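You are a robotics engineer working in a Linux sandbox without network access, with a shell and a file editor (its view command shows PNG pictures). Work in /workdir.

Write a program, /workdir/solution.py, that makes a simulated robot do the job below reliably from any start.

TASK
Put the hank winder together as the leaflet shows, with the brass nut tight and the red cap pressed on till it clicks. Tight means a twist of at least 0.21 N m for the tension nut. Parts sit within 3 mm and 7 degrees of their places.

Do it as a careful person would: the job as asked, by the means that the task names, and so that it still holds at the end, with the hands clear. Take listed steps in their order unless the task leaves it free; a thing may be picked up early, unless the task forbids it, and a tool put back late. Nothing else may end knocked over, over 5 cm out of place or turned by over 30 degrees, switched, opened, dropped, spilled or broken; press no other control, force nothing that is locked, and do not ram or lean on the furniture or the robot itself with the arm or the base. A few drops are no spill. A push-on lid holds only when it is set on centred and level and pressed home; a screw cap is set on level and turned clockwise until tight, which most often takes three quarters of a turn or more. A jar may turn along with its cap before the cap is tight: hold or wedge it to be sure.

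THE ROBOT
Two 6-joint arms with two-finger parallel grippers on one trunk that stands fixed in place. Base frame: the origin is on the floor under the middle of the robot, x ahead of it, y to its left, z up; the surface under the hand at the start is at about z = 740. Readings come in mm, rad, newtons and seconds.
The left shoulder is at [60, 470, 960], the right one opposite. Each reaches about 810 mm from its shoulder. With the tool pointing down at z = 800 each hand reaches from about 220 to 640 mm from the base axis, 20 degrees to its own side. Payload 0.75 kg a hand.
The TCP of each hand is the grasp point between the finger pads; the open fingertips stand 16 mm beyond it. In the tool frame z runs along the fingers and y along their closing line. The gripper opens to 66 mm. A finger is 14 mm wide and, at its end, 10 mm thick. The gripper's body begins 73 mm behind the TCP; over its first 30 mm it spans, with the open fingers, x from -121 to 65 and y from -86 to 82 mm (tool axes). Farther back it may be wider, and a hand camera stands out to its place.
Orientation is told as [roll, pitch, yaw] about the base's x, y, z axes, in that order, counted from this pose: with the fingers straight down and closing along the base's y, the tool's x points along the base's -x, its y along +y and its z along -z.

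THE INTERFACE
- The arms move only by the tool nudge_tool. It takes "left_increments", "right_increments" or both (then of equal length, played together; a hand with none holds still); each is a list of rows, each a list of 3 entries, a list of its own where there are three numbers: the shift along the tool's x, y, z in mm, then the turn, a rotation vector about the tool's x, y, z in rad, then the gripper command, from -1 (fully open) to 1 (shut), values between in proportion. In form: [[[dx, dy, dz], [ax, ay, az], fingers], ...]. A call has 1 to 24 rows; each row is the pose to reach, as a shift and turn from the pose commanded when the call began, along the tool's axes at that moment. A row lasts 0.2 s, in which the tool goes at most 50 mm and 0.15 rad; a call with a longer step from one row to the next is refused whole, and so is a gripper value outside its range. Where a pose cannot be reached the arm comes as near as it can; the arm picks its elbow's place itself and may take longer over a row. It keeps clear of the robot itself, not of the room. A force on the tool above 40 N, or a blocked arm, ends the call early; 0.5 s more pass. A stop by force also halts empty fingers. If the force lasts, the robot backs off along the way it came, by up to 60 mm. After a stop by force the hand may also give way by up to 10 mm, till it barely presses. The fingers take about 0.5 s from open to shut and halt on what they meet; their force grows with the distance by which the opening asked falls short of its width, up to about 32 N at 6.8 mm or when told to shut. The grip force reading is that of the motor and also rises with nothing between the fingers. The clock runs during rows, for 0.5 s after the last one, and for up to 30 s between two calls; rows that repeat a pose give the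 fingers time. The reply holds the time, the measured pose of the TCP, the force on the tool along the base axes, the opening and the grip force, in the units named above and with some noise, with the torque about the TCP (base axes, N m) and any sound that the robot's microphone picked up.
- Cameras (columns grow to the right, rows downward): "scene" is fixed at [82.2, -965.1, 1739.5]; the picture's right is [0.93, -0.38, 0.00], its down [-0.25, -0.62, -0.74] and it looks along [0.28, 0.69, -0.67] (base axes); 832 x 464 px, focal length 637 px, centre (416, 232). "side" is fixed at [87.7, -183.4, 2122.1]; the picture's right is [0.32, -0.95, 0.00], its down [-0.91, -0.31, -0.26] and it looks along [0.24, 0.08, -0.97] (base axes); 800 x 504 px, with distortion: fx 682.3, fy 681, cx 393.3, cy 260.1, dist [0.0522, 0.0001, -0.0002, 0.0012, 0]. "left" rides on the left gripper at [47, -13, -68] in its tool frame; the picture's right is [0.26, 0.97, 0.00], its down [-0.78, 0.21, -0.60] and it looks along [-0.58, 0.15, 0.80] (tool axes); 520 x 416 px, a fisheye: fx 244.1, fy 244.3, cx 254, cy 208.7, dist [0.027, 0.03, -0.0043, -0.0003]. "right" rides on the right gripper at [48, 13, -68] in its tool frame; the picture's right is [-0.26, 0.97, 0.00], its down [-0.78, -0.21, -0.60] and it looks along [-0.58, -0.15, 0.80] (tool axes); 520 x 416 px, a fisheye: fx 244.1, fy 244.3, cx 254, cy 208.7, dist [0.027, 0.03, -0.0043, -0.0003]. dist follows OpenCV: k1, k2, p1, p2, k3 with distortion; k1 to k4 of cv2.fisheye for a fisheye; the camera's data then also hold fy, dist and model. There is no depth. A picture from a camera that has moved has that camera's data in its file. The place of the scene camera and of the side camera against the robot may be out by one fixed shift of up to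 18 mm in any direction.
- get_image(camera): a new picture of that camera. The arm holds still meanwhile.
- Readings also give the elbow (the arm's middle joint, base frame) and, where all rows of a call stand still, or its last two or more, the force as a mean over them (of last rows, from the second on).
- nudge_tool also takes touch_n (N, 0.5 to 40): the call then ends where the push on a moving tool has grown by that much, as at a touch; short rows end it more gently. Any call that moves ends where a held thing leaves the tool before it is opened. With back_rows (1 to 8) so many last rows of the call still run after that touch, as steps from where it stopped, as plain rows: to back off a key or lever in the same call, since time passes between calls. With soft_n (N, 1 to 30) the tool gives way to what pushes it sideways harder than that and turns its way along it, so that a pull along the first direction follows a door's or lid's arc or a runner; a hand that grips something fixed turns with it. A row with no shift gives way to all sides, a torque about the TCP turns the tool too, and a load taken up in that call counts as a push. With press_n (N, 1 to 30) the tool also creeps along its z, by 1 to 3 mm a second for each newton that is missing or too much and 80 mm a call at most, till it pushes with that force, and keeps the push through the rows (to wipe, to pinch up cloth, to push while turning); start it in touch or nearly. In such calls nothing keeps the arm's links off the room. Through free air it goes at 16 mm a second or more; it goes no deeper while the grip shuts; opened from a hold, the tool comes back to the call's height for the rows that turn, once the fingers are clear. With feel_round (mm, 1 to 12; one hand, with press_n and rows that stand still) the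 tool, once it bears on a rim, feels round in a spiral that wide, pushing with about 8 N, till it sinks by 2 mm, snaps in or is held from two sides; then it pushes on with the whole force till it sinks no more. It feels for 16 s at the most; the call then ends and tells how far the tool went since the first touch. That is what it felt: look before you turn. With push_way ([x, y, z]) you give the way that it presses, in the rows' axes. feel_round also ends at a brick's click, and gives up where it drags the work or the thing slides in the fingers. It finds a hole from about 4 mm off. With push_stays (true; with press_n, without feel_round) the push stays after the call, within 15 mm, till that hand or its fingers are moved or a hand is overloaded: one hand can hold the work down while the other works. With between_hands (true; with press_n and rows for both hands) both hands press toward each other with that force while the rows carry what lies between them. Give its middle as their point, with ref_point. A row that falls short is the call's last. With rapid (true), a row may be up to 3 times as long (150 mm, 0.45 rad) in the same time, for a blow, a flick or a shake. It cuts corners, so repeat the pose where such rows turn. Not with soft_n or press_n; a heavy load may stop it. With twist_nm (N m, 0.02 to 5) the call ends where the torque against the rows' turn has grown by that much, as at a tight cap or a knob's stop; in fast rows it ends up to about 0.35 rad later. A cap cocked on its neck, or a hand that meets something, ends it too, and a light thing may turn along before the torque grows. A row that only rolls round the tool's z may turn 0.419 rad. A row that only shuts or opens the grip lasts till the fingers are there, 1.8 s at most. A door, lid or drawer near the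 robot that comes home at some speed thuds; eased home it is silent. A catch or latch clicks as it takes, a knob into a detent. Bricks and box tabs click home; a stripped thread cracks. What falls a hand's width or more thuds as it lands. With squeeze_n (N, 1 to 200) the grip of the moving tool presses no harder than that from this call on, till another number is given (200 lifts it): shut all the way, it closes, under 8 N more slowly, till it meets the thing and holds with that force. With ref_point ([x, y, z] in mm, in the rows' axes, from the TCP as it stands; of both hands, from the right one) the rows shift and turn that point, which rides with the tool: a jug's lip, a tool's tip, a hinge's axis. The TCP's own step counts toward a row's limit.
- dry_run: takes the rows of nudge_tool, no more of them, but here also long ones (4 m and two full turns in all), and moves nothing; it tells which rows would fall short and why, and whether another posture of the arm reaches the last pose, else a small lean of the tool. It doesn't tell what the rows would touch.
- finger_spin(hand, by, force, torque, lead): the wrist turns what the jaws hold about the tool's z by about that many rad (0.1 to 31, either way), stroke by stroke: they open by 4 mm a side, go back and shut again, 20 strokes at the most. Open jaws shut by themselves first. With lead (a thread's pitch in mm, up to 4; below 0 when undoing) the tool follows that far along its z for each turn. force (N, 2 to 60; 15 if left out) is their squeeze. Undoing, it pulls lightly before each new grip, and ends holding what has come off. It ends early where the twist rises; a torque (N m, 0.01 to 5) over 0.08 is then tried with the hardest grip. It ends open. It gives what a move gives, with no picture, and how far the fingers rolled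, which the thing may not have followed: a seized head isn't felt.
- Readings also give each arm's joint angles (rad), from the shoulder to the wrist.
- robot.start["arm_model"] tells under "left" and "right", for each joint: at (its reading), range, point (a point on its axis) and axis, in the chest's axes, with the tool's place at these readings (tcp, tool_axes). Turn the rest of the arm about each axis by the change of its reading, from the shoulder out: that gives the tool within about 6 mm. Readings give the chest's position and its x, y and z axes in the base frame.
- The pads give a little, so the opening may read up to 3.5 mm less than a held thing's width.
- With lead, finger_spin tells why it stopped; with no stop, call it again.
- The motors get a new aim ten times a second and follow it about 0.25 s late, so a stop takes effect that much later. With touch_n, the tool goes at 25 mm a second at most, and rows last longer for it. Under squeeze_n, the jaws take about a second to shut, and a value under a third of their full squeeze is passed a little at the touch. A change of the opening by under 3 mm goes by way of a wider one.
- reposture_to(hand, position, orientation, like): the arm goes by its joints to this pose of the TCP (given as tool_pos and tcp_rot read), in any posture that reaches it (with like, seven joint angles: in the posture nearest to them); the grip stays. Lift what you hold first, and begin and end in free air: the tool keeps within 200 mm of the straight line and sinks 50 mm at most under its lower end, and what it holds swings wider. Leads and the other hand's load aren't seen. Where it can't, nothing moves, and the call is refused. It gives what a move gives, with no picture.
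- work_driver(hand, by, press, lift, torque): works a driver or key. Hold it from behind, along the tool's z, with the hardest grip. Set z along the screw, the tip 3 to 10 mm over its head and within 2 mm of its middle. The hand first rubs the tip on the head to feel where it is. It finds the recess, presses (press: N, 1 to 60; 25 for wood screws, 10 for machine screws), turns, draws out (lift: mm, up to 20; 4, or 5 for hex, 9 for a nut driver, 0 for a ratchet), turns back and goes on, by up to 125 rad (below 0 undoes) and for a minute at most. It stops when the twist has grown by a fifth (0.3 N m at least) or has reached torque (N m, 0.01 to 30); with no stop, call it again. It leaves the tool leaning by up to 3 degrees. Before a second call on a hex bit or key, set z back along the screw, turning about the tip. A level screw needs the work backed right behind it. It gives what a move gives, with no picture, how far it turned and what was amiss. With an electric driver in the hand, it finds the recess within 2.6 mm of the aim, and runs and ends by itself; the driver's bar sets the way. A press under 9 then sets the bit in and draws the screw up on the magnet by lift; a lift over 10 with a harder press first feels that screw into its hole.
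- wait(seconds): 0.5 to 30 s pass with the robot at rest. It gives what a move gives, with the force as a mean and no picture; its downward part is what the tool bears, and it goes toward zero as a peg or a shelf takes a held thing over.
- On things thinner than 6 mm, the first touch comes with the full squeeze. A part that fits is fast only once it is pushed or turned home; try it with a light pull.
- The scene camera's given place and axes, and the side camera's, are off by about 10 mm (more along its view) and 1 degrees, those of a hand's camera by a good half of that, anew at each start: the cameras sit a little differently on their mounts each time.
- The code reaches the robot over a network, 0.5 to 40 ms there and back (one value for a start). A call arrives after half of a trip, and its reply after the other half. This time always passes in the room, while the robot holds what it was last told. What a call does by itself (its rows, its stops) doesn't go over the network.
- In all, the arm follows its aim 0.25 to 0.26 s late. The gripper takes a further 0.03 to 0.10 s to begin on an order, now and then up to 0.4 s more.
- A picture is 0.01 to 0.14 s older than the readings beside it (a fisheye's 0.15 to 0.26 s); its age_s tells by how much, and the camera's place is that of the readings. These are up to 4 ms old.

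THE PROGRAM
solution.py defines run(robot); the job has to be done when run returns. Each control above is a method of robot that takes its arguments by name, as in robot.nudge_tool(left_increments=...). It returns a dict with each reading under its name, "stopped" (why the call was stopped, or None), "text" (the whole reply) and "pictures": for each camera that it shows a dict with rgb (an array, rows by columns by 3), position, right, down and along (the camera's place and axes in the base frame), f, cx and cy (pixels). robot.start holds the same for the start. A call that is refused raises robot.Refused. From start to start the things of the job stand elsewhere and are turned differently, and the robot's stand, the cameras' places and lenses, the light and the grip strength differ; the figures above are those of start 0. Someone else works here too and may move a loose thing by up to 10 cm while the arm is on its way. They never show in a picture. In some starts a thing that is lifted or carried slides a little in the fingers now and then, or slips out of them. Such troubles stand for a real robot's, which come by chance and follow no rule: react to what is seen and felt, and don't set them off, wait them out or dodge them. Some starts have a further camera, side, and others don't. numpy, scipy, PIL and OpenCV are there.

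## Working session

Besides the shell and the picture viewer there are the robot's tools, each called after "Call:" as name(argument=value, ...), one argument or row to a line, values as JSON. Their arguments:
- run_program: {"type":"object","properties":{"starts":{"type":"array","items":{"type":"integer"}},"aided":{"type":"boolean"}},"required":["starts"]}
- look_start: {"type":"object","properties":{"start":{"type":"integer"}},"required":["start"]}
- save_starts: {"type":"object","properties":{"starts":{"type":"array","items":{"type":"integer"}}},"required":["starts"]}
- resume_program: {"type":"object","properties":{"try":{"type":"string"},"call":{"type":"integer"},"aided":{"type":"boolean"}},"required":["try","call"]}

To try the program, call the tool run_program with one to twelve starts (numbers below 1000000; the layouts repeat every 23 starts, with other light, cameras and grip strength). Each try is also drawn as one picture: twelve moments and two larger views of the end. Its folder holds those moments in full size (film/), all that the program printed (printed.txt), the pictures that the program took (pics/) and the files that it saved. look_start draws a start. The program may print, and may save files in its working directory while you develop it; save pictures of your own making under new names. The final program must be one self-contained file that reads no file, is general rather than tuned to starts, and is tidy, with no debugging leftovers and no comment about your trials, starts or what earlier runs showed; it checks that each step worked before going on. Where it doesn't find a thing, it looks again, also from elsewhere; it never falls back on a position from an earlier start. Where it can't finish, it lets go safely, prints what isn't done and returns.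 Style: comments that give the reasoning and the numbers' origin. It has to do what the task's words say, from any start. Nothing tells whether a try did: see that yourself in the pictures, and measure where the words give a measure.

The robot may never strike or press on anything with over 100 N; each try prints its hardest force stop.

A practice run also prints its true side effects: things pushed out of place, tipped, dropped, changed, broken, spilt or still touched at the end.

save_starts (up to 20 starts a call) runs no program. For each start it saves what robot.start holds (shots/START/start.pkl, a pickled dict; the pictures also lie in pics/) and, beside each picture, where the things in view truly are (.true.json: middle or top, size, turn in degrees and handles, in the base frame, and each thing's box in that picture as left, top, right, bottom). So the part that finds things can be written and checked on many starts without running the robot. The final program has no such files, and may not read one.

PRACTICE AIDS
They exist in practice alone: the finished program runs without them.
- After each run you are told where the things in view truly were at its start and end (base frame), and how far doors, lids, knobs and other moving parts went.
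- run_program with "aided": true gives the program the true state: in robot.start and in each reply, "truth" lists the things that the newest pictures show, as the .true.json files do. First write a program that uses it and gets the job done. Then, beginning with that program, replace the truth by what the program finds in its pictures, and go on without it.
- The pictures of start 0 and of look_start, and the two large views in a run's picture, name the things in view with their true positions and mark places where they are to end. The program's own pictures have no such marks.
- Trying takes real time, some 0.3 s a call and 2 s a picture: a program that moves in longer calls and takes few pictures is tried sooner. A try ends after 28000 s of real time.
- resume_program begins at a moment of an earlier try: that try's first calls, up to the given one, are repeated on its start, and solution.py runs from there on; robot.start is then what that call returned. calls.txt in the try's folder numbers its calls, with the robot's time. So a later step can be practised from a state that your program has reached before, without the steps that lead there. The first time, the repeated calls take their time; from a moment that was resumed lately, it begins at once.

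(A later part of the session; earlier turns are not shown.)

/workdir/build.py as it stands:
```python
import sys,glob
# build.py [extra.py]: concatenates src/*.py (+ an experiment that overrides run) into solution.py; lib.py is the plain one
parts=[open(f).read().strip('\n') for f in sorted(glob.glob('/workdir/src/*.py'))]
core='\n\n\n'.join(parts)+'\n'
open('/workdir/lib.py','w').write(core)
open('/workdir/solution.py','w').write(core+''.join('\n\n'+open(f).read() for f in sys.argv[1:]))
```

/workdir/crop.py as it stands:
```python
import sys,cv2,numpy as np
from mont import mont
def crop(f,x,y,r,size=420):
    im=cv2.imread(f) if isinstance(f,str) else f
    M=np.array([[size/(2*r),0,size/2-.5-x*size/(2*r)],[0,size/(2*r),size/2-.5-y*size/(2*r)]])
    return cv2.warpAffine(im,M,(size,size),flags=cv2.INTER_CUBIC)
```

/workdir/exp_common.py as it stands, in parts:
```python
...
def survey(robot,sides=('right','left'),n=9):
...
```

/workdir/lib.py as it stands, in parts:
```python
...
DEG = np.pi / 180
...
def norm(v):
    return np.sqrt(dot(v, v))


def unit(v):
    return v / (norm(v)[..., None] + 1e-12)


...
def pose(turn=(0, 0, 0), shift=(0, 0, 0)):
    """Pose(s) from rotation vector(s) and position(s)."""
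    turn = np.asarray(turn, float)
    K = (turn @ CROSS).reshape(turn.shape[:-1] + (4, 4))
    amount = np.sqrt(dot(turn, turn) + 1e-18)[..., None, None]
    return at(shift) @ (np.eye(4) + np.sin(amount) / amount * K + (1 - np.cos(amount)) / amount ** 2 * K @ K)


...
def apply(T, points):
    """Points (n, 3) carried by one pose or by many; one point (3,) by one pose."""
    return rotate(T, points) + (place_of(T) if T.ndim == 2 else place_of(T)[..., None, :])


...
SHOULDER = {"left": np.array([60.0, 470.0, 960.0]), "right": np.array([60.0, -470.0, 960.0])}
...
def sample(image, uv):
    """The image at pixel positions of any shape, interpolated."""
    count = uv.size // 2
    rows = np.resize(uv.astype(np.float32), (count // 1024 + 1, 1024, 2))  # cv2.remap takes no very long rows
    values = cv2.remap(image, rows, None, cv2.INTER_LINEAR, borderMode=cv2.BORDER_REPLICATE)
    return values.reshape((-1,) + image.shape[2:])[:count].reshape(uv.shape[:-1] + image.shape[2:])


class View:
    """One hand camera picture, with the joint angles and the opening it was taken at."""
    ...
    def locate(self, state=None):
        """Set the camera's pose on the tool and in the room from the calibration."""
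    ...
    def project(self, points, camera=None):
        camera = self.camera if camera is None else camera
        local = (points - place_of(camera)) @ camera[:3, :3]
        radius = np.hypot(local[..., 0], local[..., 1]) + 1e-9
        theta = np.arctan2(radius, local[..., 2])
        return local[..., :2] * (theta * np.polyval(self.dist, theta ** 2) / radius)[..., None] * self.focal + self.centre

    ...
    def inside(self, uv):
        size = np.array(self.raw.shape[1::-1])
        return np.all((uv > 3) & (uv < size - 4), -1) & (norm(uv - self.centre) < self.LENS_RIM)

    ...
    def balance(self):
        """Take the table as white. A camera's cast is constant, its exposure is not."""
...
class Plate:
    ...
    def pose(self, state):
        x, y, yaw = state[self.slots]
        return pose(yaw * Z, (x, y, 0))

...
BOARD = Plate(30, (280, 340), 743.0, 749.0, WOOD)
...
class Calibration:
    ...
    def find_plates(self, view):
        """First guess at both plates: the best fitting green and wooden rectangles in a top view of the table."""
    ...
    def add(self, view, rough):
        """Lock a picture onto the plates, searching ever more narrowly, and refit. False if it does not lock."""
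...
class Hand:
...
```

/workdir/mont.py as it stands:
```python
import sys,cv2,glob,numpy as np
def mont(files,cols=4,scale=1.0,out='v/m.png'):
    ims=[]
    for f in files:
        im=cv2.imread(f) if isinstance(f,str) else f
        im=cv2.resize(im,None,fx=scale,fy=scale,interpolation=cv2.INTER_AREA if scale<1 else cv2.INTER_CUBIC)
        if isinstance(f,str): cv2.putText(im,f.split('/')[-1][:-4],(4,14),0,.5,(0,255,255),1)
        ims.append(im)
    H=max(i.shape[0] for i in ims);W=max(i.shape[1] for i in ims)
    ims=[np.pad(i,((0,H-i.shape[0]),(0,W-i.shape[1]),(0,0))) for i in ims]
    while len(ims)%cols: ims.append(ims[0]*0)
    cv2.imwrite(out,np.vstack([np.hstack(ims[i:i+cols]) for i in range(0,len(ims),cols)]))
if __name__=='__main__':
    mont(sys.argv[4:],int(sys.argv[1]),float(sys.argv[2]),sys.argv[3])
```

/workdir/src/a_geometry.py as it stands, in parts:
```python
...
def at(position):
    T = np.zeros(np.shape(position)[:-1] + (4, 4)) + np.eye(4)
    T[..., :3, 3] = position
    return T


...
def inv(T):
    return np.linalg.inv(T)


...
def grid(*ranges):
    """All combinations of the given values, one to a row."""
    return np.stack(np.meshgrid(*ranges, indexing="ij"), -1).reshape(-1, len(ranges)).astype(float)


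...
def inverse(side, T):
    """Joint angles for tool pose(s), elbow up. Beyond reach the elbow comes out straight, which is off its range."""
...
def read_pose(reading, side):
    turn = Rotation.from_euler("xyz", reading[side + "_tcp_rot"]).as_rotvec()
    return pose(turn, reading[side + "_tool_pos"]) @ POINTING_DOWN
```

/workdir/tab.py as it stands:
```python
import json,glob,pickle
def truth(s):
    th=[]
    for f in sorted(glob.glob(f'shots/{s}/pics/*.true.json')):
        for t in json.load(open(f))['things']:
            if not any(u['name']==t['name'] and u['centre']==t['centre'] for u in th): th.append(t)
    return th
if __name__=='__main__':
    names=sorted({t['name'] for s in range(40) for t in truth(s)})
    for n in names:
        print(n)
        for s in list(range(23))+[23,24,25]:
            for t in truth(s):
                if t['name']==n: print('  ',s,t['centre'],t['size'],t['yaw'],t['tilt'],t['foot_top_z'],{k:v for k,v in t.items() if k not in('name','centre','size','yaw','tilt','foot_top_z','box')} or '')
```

Call:
run_program(
  starts=[0,22],
  aided=true,
)

```text
start 0: the program ran to its end; ended at 323 s after 140 calls; force stops 0; side effects: none; picture: runs/008_start0/film.png
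truly, at the start (base frame, mm): cork drag washer middle [405.0, 86.0, 755.0], turned 110.0 degrees; feed spool middle [649.0, -45.0, 760.0], turned -63.0 degrees; tension cone middle [308.0, -43.0, 748.0], turned 107.0 degrees; line guide middle [560.0, -130.0, 782.0], turned -90.0 degrees; arm bush middle [451.0, 192.0, 754.0], turned -41.0 degrees; winding arm middle [580.0, 98.0, 760.0], turned 11.0 degrees; hank peg middle [310.0, 182.0, 773.0], turned -110.0 degrees; hank peg middle [574.0, -226.0, 773.0], turned 65.0 degrees; tension nut middle [511.0, 20.0, 758.0], turned 85.0 degrees; spindle cap middle [299.0, 77.0, 749.0], turned -137.0 degrees; winder parts board middle [470.0, -5.0, 752.0], turned -90.0 degrees
truly, at the end (base frame, mm): cork drag washer middle [405.0, 86.0, 755.0], turned 110.0 degrees; feed spool middle [649.0, -45.0, 760.0], turned -63.0 degrees; tension cone middle [308.0, -43.0, 748.0], turned 107.0 degrees; line guide middle [560.0, -130.0, 782.0], turned -90.0 degrees; arm bush middle [451.0, 192.0, 754.0], turned -41.0 degrees; winding arm middle [580.0, 98.0, 760.0], turned 11.0 degrees; hank peg middle [310.0, 182.0, 773.0], turned -110.0 degrees; hank peg middle [574.0, -226.0, 773.0], turned 65.0 degrees; tension nut middle [511.0, 20.0, 758.0], turned 85.0 degrees; spindle cap middle [299.0, 77.0, 749.0], turned -137.0 degrees; winder parts board middle [470.0, -5.0, 752.0], turned -90.0 degrees; winder base middle [460.0, -365.0, 787.0], turned -90.0 degrees

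right 4 [ 0.89  0.24  1.82 -0.09  0.86  0.49] True err [1.19 0.55 1.41] [-0.15 -0.07 -0.13  0.2  -0.09 -0.23]
right 5 [ 0.11  0.65  1.26  0.81  1.26 -0.1 ] True err [-0.7  -1.31 -1.42] [-0.07  0.06  0.01 -0.34  0.23  0.18]
right 6 [ 0.64  0.19  2.02  0.9   0.37 -1.1 ] True err [ 0.5  -0.35 -1.43] [ 0.08  0.02  0.08 -0.3  -0.43  0.65]
right 7 [ 1.04  0.21  1.99 -0.88  0.45 -0.77] True err [-0.48  0.44  0.12] [ 0.08 -0.06  0.06 -0.19 -0.09  0.22]
right 8 [ 1.46  0.7   1.18 -0.74  1.29 -0.35] True err [-0.65  0.1  -0.92] [ 0.14  0.13  0.02 -0.24  0.08  0.25]
[0.36 0.55 0.62] [ 4.38 -3.24 -7.01]
left 0 [-1.19  0.92  0.6   0.44  1.94 -2.66] True err [ 4.07 -1.53  3.01] [ 0.09  0.37 -0.51  0.08  0.24  0.11]
left 1 [-1.01  0.07  2.22  0.56  0.46 -2.5 ] True err [-0.36  1.14 -1.26] [-0.22  0.19 -0.4  -0.55  0.75  0.2 ]
left 2 [-0.29  0.3   1.87 -0.91  0.62 -1.67] True err [-0.16 -2.13 -1.76] [ 0.08  0.41 -0.51  0.13  0.32  0.09]
left 3 [-0.47  0.96  0.58 -0.22  1.49  0.61] True err [ 0.48  0.51 -1.06] [ 0.03  0.14 -0.29 -0.04  0.1   0.29]
left 4 [-1.12  0.74  1.1   0.77  1.06 -0.35] True err [-1.1  -1.15 -1.63] [ 0.02  0.08 -0.06  0.14 -0.17 -0.38]
left 5 [-0.66  0.74  1.09 -0.24  0.83 -1.02] True err [-0.02  1.48  1.41] [-0.03 -0.33  0.33  0.6  -0.12 -0.52]
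left 6 [-1.11  0.92  0.77  0.34  1.03 -2.75] True err [-0.92 -0.03  1.26] [-0.03  0.18 -0.43 -0.01  0.43 -0.07]
left 7 [-0.92  0.46  1.6  -0.23  0.36 -2.79] True err [-0.34  0.28 -4.44] [ 0.06  0.44  0.16 -0.7  -0.32  1.13]
left 8 [-0.58  0.78  1.04 -0.73  1.36 -2.47] True err [0.84 0.31 4.46] [ 0.14 -0.47  0.2  -0.3  -0.14  0.12]
[0.4  0.58 0.56] [  3.82  -3.62 -10.12]
trim [ 0.1 -0.5 -1.4] [ 0.2 -0.5  0.1] [-0.3 -0.4 -2.2] [-0.9  1.1  1. ] [-0.2  1.2 -0.8] [ 0.5  0.1 -0.7] [-0.04 -0.02  0.17  0.05 -0.42 -0.11]
trim [1.  1.4 1.8] [ 0.4 -2.3  2.7] [ 0.1  0.6 -0.7] [-1.2  0.7  0.1] [ 0.3 -0.9 -1.2] [-1.3 -0.  -0.2] [-0.08  0.11 -0.12  0.23  0.55 -0.  ]
trim [1.2 0.1 0.8] [0.1 1.8 3. ] [-0.6 -0.9 -0.9] [ 0.9  0.4 -0.1] [ 0.7  0.9 -0.3] [ 0.3 -0.5 -0.8] [-0.12  0.1   0.05  0.14 -0.18  0.26]
trim [ 0.7 -0.3 -0.5] [0.5 0.1 0.4] [-0.4  0.3 -0.1] [ 1.1  0.1 -0.1] [-1.1 -0.4 -0.3] [ 0.6  0.6 -1. ] [ 0.21  0.06  0.13 -0.27 -0.42  0.33]
trim [1.8 1.  3. ] [-1.3 -1.  -0.5] [-1.  -0.7 -0.9] [ 0.   0.7 -1.1] [-0.5 -0.1 -0.6] [ 0.6  0.3 -0.4] [ 0.09  0.11  0.04 -0.86 -0.33  0.78]
trim [ 1.   0.7 -0.2] [ 0.9 -0.   0.7] [ 0.1 -0.2 -0.7] [-0.9 -0.5 -0.3] [-0.8 -0.4 -3.3] [-0.1  1.7  0.6] [ 0.17  0.14 -0.35  0.14  0.45  0.13]

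start 22: the program ran to its end; ended at 331 s after 142 calls; force stops 0; side effects: none; picture: runs/008_start22/film.png
truly, at the start (base frame, mm): cork drag washer middle [320.0, -76.0, 752.0], turned 1.0 degrees; feed spool middle [601.0, 228.0, 766.0], turned -165.0 degrees; tension cone middle [390.0, 191.0, 757.0], turned -20.0 degrees; line guide middle [560.0, -80.0, 782.0], turned -90.0 degrees; arm bush middle [307.0, 185.0, 753.0], turned 80.0 degrees; winding arm middle [460.0, 85.0, 765.0], turned -90.0 degrees; hank peg middle [644.0, 108.0, 749.0], turned -80.0 degrees; hank peg middle [638.0, -29.0, 773.0], turned -46.0 degrees; tension nut middle [433.0, -33.0, 758.0], turned 33.0 degrees; spindle cap middle [618.0, -161.0, 749.0], turned 31.0 degrees; winder parts board middle [470.0, 45.0, 752.0], turned -90.0 degrees; winder base middle [460.0, -315.0, 787.0], turned -90.0 degrees
truly, at the end (base frame, mm): cork drag washer middle [320.0, -76.0, 752.0], turned 1.0 degrees; feed spool middle [601.0, 228.0, 766.0], turned -165.0 degrees; tension cone middle [390.0, 191.0, 757.0], turned -20.0 degrees; line guide middle [560.0, -80.0, 782.0], turned -90.0 degrees; arm bush middle [307.0, 185.0, 753.0], turned 80.0 degrees; winding arm middle [460.0, 85.0, 765.0], turned -90.0 degrees; hank peg middle [644.0, 108.0, 749.0], turned -80.0 degrees; hank peg middle [638.0, -29.0, 773.0], turned -46.0 degrees; tension nut middle [433.0, -33.0, 758.0], turned 33.0 degrees; spindle cap middle [618.0, -161.0, 749.0], turned 31.0 degrees; winder parts board middle [470.0, 45.0, 752.0], turned -90.0 degrees; winder base middle [460.0, -315.0, 787.0], turned -90.0 degrees
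 0.32 -0.55]
right 4 [ 1.29  0.27  1.71 -0.53  1.06  2.55] True err [-0.13 -0.96 -1.29] [-0.08 -0.13  0.39  0.06 -0.34  0.  ]
right 5 [0.41 0.8  0.98 0.56 1.17 2.31] True err [-0.02  0.34 -0.55] [ 0.03  0.04 -0.06 -0.01  0.04  0.28]
right 6 [ 0.83  0.54  1.46  0.23  0.62 -0.38] True err [-0.48 -0.23 -0.39] [ 0.22 -0.07  0.27 -0.91 -0.39  0.79]
right 7 [ 1.32  0.69  1.18 -0.73  1.17 -0.01] True err [-1.14  0.47  4.65] [ 0.09 -0.73  0.45 -0.03 -0.38 -0.13]
right 8 [ 0.61  0.86  0.86  0.79  1.39 -1.13] True err [-0.02 -0.41 -1.34] [-0.05 -0.23  0.74  0.17 -0.56 -0.35]
[0.37 0.51 0.52] [  0.6   -0.21 -11.5 ]
left 0 [-1.26  0.91  0.78  0.56  1.94 -2.76] True err [-2.26 -8.59 -5.04] [-0.1   0.01  0.17  0.01 -0.08  0.15]
left 1 [-1.14  0.12  2.13  0.71  0.82 -2.71] True err [-1.37  1.08 -3.43] [-0.14  0.44 -0.24 -0.02  0.36 -0.16]
left 2 [-0.15  0.26  1.92 -0.95  0.73 -1.6 ] True err [3.18 2.1  0.66] [ 0.3   0.15 -0.05 -0.75  0.01  0.99]
left 3 [-1.02  0.68  1.21  0.77  1.36  0.81] True err [-0.49  0.71 -0.29] [-0.14  0.02  0.2   0.29 -0.08  0.15]
left 4 [-0.45  0.91  0.77 -0.49  1.29  1.19] True err [0.63 0.43 0.56] [ 0.04 -0.   -0.11 -0.11  0.23 -0.06]
left 5 [-0.82  0.31  1.85  0.65  0.38  0.69] True err [-0.14 -0.97  1.34] [-0.09  0.01  0.11  1.23 -0.31 -1.51]
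left 6 [-0.84  0.34  1.79 -0.45  0.35  0.56] True err [-0.51 -0.07  4.99] [-0.03 -0.57 -0.06  0.69  0.21 -0.84]
left 7 [-0.88  0.64  1.28 -0.12  0.75 -1.89] True err [ 0.37 -0.4   0.61] [ 0.06  0.08 -0.09 -0.19 -0.04 -0.  ]
left 8 [-0.49  0.67  1.23 -0.75  1.39 -1.88] True err [ 0.25  0.56 -0.07] [ 0.13 -0.19  0.4  -0.31 -0.25  0.12]
[0.39 0.54 0.45] [2.32 0.71 1.24]
trim [-2.3  0.6 -3.9] [ 0.   0.8 -0. ] [ 0.3 -1.7 -1.5] [ 0.7  0.4 -0.3] [ 0.1  0.9 -0.6] [-1.2 -0.7 -0.3] [0.   0.03 0.   0.02 0.36 0.24]
trim [0.3 0.4 1.3] [ 0.4 -0.6  1.8] [-0.3 -0.3  0.4] [-0.4 -0.4 -0.3] [0.2 0.4 0.2] [-1.4 -0.3 -2.2] [ 0.02  0.37 -0.1  -0.03  0.42  0.29]
trim [-0.2 -0.1 -1. ] [0.4 1.  3.2] [ 0.4 -1.1  0.4] [-0.7  0.  -1.9] [ 0.8  0.1 -0.5] [ 1.   0.3 -0.3] [ 0.15  0.14 -0.08 -0.76 -0.2   0.78]
trim [ 1.2  0.2 -0. ] [-0.  -0.4  0.8] [-0.1 -0.4 -0.3] [-0.1 -0.4 -0.3] [-0.4  0.1 -1.5] [0.4 0.1 1.5] [-0.03 -0.05 -0.25  0.09  0.37 -0.12]
trim [-0.3  0.4  1.5] [-0.1 -0.2  0.7] [-0.6 -0.5 -1.7] [ 0.3 -0.5 -0.2] [ 0.7 -0.1 -0.1] [-1.1 -1.3 -1.6] [-0.03  0.03  0.22 -0.03  0.08  0.33]
trim [ 0.7 -0.3 -0.3] [ 0.1 -0.2 -1.4] [-0.4  0.8  0.4] [-0.4  0.8 -1.1] [ 0.3 -0.7 -0.2] [-0.1 -1.4  0.9] [-0.08 -0.08 -0.06 -0.23  0.3   0.01]
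```

```bash
cd /workdir && cat > off.py <<'EOF'
import pickle,sys
import lib
from lib import *
from mont import mont
from crop import crop
from calv import grid as drawgrid
np.set_printoptions(precision=2,suppress=True,linewidth=170)
class FakeHand:
    def __init__(s,side,cal): s.side=side; s.calibration=cal; s.casts=[]; s.slots=slice(0,15) if side=='left' else slice(15,30)
    tool_at=Hand.tool_at; joints_for=Hand.joints_for
def load(run):
    LOG,state=pickle.load(open(f'runs/{run}/log.pkl','rb'))[:2]; cal=Calibration(); cal.state=state; hs={s:FakeHand(s,cal) for s in SHOULDER}; V=[]
    for d in LOG:
        v=View.__new__(View); v.__dict__.update(d); v.hand=hs[d['side']]; v.edges={}; v.locate(); V.append(v)
    return V,cal,hs
def plane(v,T,u,w,ur,wr,k,gamma=.6,step=10):
    U,W=np.meshgrid(np.arange(*ur,1/k),np.arange(wr[1],wr[0],-1/k)); P=apply(T,(U[...,None]*u+W[...,None]*w).reshape(-1,3)).reshape(U.shape+(3,))
    im=sample(v.raw,v.project(P))[...,::-1]; im=(255*(im/255.)**gamma).astype(np.uint8)
    return drawgrid(im,ur[0],-wr[1],k,step,ysign=-1)
EOF
cat > t.py <<'EOF'
from off import *
V,cal,hs=load('008_start0')
G=[v for v in V if v.tag=='grip']
mont([(255*(v.raw[...,::-1]/255.)**.7).astype(np.uint8) for v in G[::2]],3,1)
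EOF
python3 t.py
```

```text
(no output)
```

View /workdir/v/m.png

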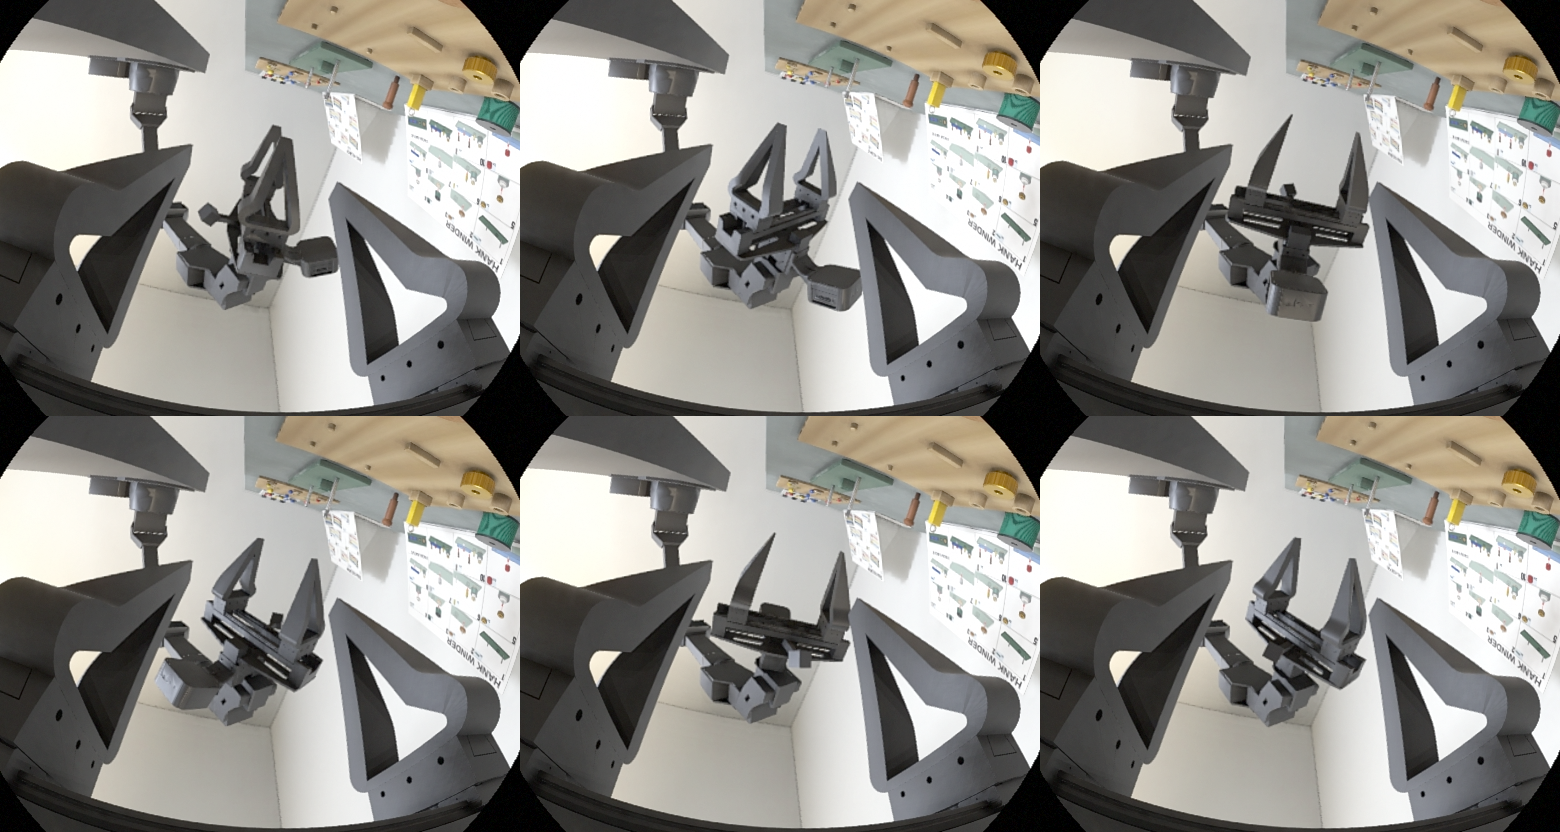

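```bash
cd /workdir && cat > t.py <<'EOF'
from off import *
V,cal,hs=load('008_start0')
G=[v for v in V if v.tag=='grip']
Ts=[hs['right'].tool_at(v.others['right'][0]) for v in G]
ims=[]
# side face of the near finger, and the front
for i,off in ((0,33),):
    v,T=G[i],Ts[i]; e=apply(inv(T),v.eye); print(e)
    ims.append(plane(v,T@at([0,np.sign(e[1])*35,0]),X,Z,(-60,60),(-90,30),5))
for i in (4,8):
    v,T=G[i],Ts[i]; e=apply(inv(T),v.eye); print(e)
    ims.append(plane(v,T,Y,Z,(0,120) if e[1]>0 else (-120,0),(-90,30),5))
mont(ims,3,.85,'v/m2.png')
k=2.; xs,ys,zs=np.arange(-140,90,k),np.arange(-100,100,k),np.arange(-210,30,k)
P=grid(xs,ys,zs).astype(np.float32); occ=np.ones(len(P),bool)
for run in('008_start0','008_start22'):
  V,cal,hs=load(run)
  for v in V:
    if v.tag!='grip': continue
    T=hs['right'].tool_at(v.others['right'][0]); I=np.nonzero(occ)[0]; uv=v.project(apply(T,P[I])); L=sample(v.raw,uv).mean(-1)/v.white.mean()
    occ[I[v.inside(uv)&(L>1.1)]]=False
occ=occ.reshape(len(xs),len(ys),len(zs)); ims=[]
for a,r in((1,xs),(0,ys)):
    im=(255-np.clip(occ.sum(a)*6+(occ.any(a))*60,0,255)).astype(np.uint8).T[::-1]; im=cv2.resize(im,None,fx=6,fy=6,interpolation=cv2.INTER_NEAREST); ims.append(drawgrid(np.dstack([im]*3),r[0]-1,-zs[-1]-1,3,20,ysign=-1))
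mont(ims,2,1)
EOF
python3 t.py
```

```text
[ 46.92 233.2   41.6 ]
[-234.19   43.75   29.43]
[235.03 -47.03  32.63]
```

View /workdir/v/m.png

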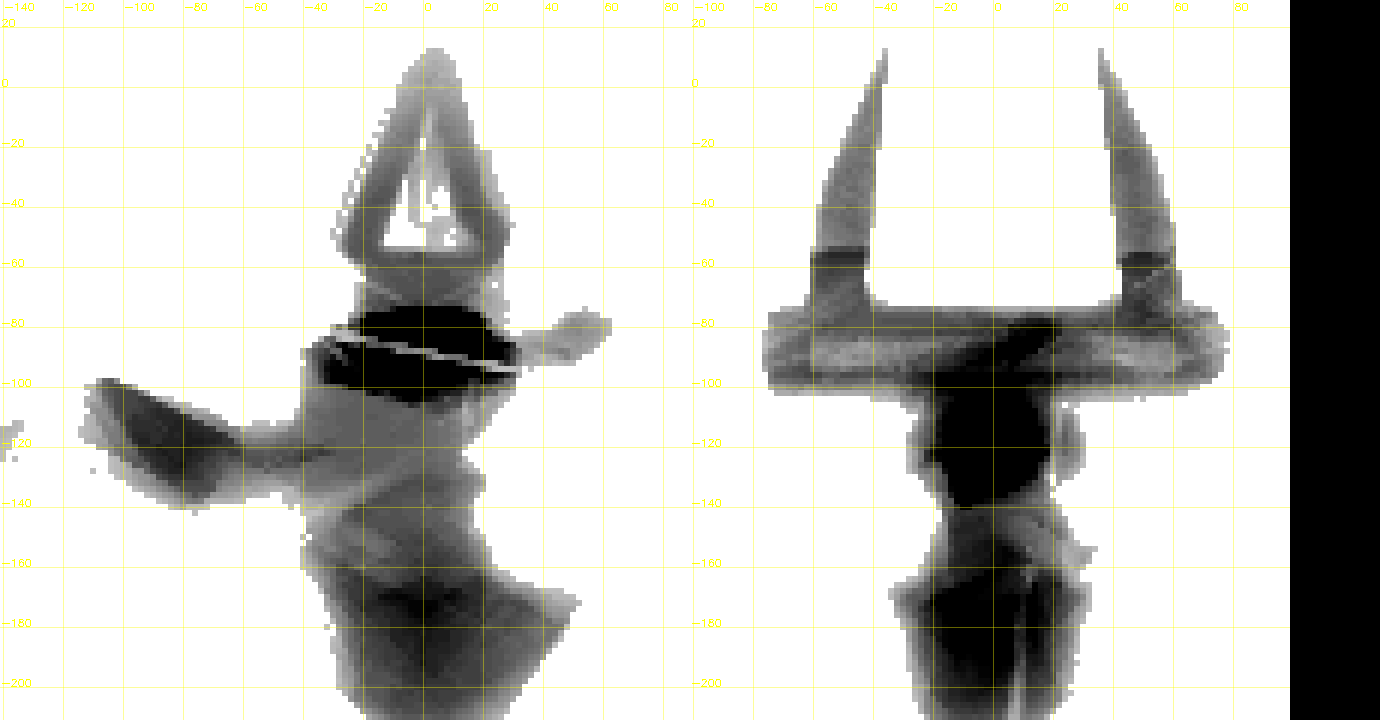

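View /workdir/v/m2.png

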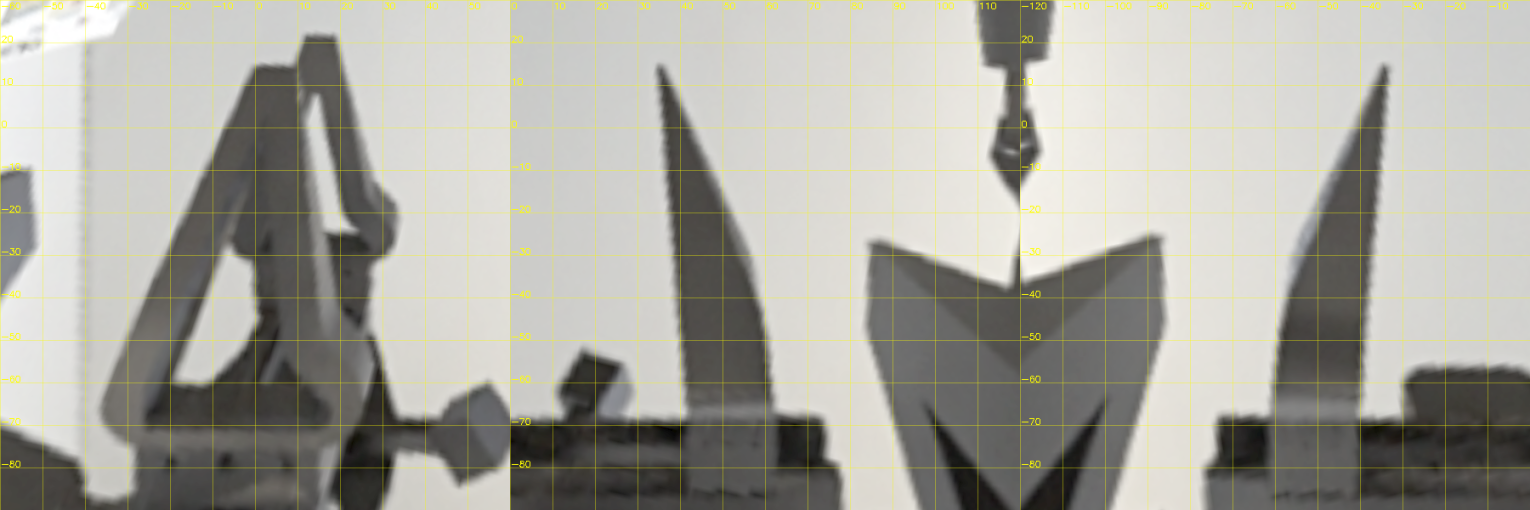

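```bash
cd /workdir
cat > t.py <<'EOF'
from off import *
from tab import truth
import calv
# close side views of the parts, to measure their profiles
ims=[]
def gauge(cal,s):
    th={t['name']:t for t in truth(s)}; b=th['winder parts board']
    return BOARD.pose(cal.state)@inv(pose((b['yaw']+90)*DEG*Z,(*b['centre'][:2],0)))
for name in ('tension nut','tension cone','spindle cap','hank peg','feed spool','line guide'):
    c=[]
    for s in (0,22):
        V,cal,hs=load(f'008_start{s}'); Gm=gauge(cal,s)
        for t in truth(s):
            if t['name']==name and t['tilt']<3:
                p=apply(Gm,np.array([*t['centre'][:2],t['foot_top_z'][0]]))
                for v in V:
                    d=v.eye-p; uv=v.project(p+20*Z)
                    if v.inside(uv) and uv[1]<140 or abs(uv[0]-260)<60 and uv[1]<330 and v.inside(uv): c.append((norm(d)*(1+3*d[2]/norm(d)),v,p))
    c.sort(key=lambda a:a[0])
    for _,v,p in c[:2]:
        d=unit(v.eye-p); print(name,norm(v.eye-p).round(),np.degrees(np.arcsin(d[2])).round())
        ims.append(plane(v,at(p),unit(np.cross(Z,d)),Z,(-35,35),(-10,75),4.5,.8))
mont(ims,6,.85)
EOF
python3 t.py
```

```text
tension nut 284.0 23.0
tension nut 283.0 24.0
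tension cone 248.0 49.0
tension cone 255.0 51.0
spindle cap 488.0 14.0
spindle cap 487.0 15.0
hank peg 417.0 17.0
hank peg 415.0 17.0
feed spool 438.0 16.0
feed spool 436.0 16.0
line guide 390.0 17.0
line guide 389.0 17.0
```

View /workdir/v/m.png

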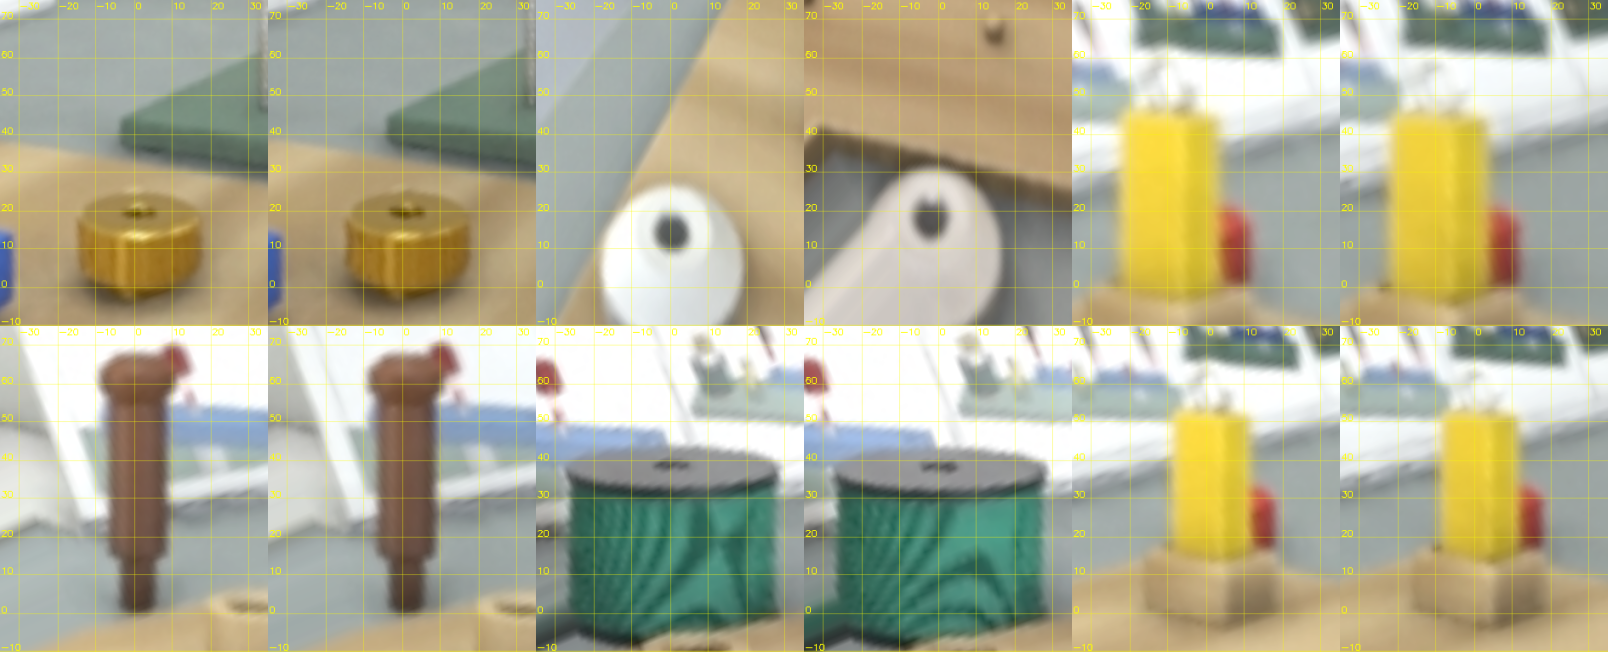

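```bash
cd /workdir && cat >> off.py <<'EOF'
from tab import truth
def gauge(cal,s):
    th={t['name']:t for t in truth(s)}; b=th['winder parts board']
    return BOARD.pose(cal.state)@inv(pose((b['yaw']+90)*DEG*Z,(*b['centre'][:2],0)))
def loadold(s):
    fn=f'v/old{s}.pkl'
    import os
    if not os.path.exists(fn):
        log,pics=pickle.load(open(f'runs/006_start{s}/log.pkl','rb')); cal=Calibration(); hs={k:FakeHand(k,cal) for k in SHOULDER}; W=[]; found=False
        for p in [p for p in pics if p['cam']=='right']+[p for p in pics if p['cam']=='left']:
            h=hs[p['cam']]; h.q=inverse(h.side,read_pose(p['state'],h.side)); h.width=p['state'][h.side+'_width']; v=View(h,p); v.balance(); W.append(v)
            if not found: found=cal.find_plates(v)
            if found and h.width>60: cal.add(v,True)
        os.makedirs(f'runs/old_start{s}',exist_ok=True)
        pickle.dump(([dict({k:getattr(v,k) for k in('q','width','raw','focal','centre','dist','read_mount','white')},side=v.hand.side,tag='') for v in W if v.width>60],cal.state),open(f'runs/old_start{s}/log.pkl','wb')); open(fn,'w')
    return load(f'old_start{s}')
EOF
cat > t.py <<'EOF'
from off import *
ims=[]
for s in (22,9,2,12):
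    V,cal,hs=load('008_start22') if s==22 else loadold(s); Gm=gauge(cal,s)
    t=[t for t in truth(s) if t['name']=='arm bush'][0]; p=apply(Gm,np.array(t['centre'])); c=[]
    for v in V:
        uv=v.project(p)
        if v.inside(uv) and uv[1]<140 or abs(uv[0]-260)<50 and uv[1]<330 and v.inside(uv): c.append((norm(v.eye-p),v,uv))
    c.sort(key=lambda a:a[0])
    for d,v,uv in c[:16 if s==22 else 8]:
        im=crop(v.raw[...,::-1].copy(),*uv,244/d*35,180); cv2.putText(im,'%d %d'%(s,d),(2,12),0,.45,(0,255,255)); ims.append(im)
mont(ims,8,1)
EOF
python3 t.py
```

```text
(no output)
```

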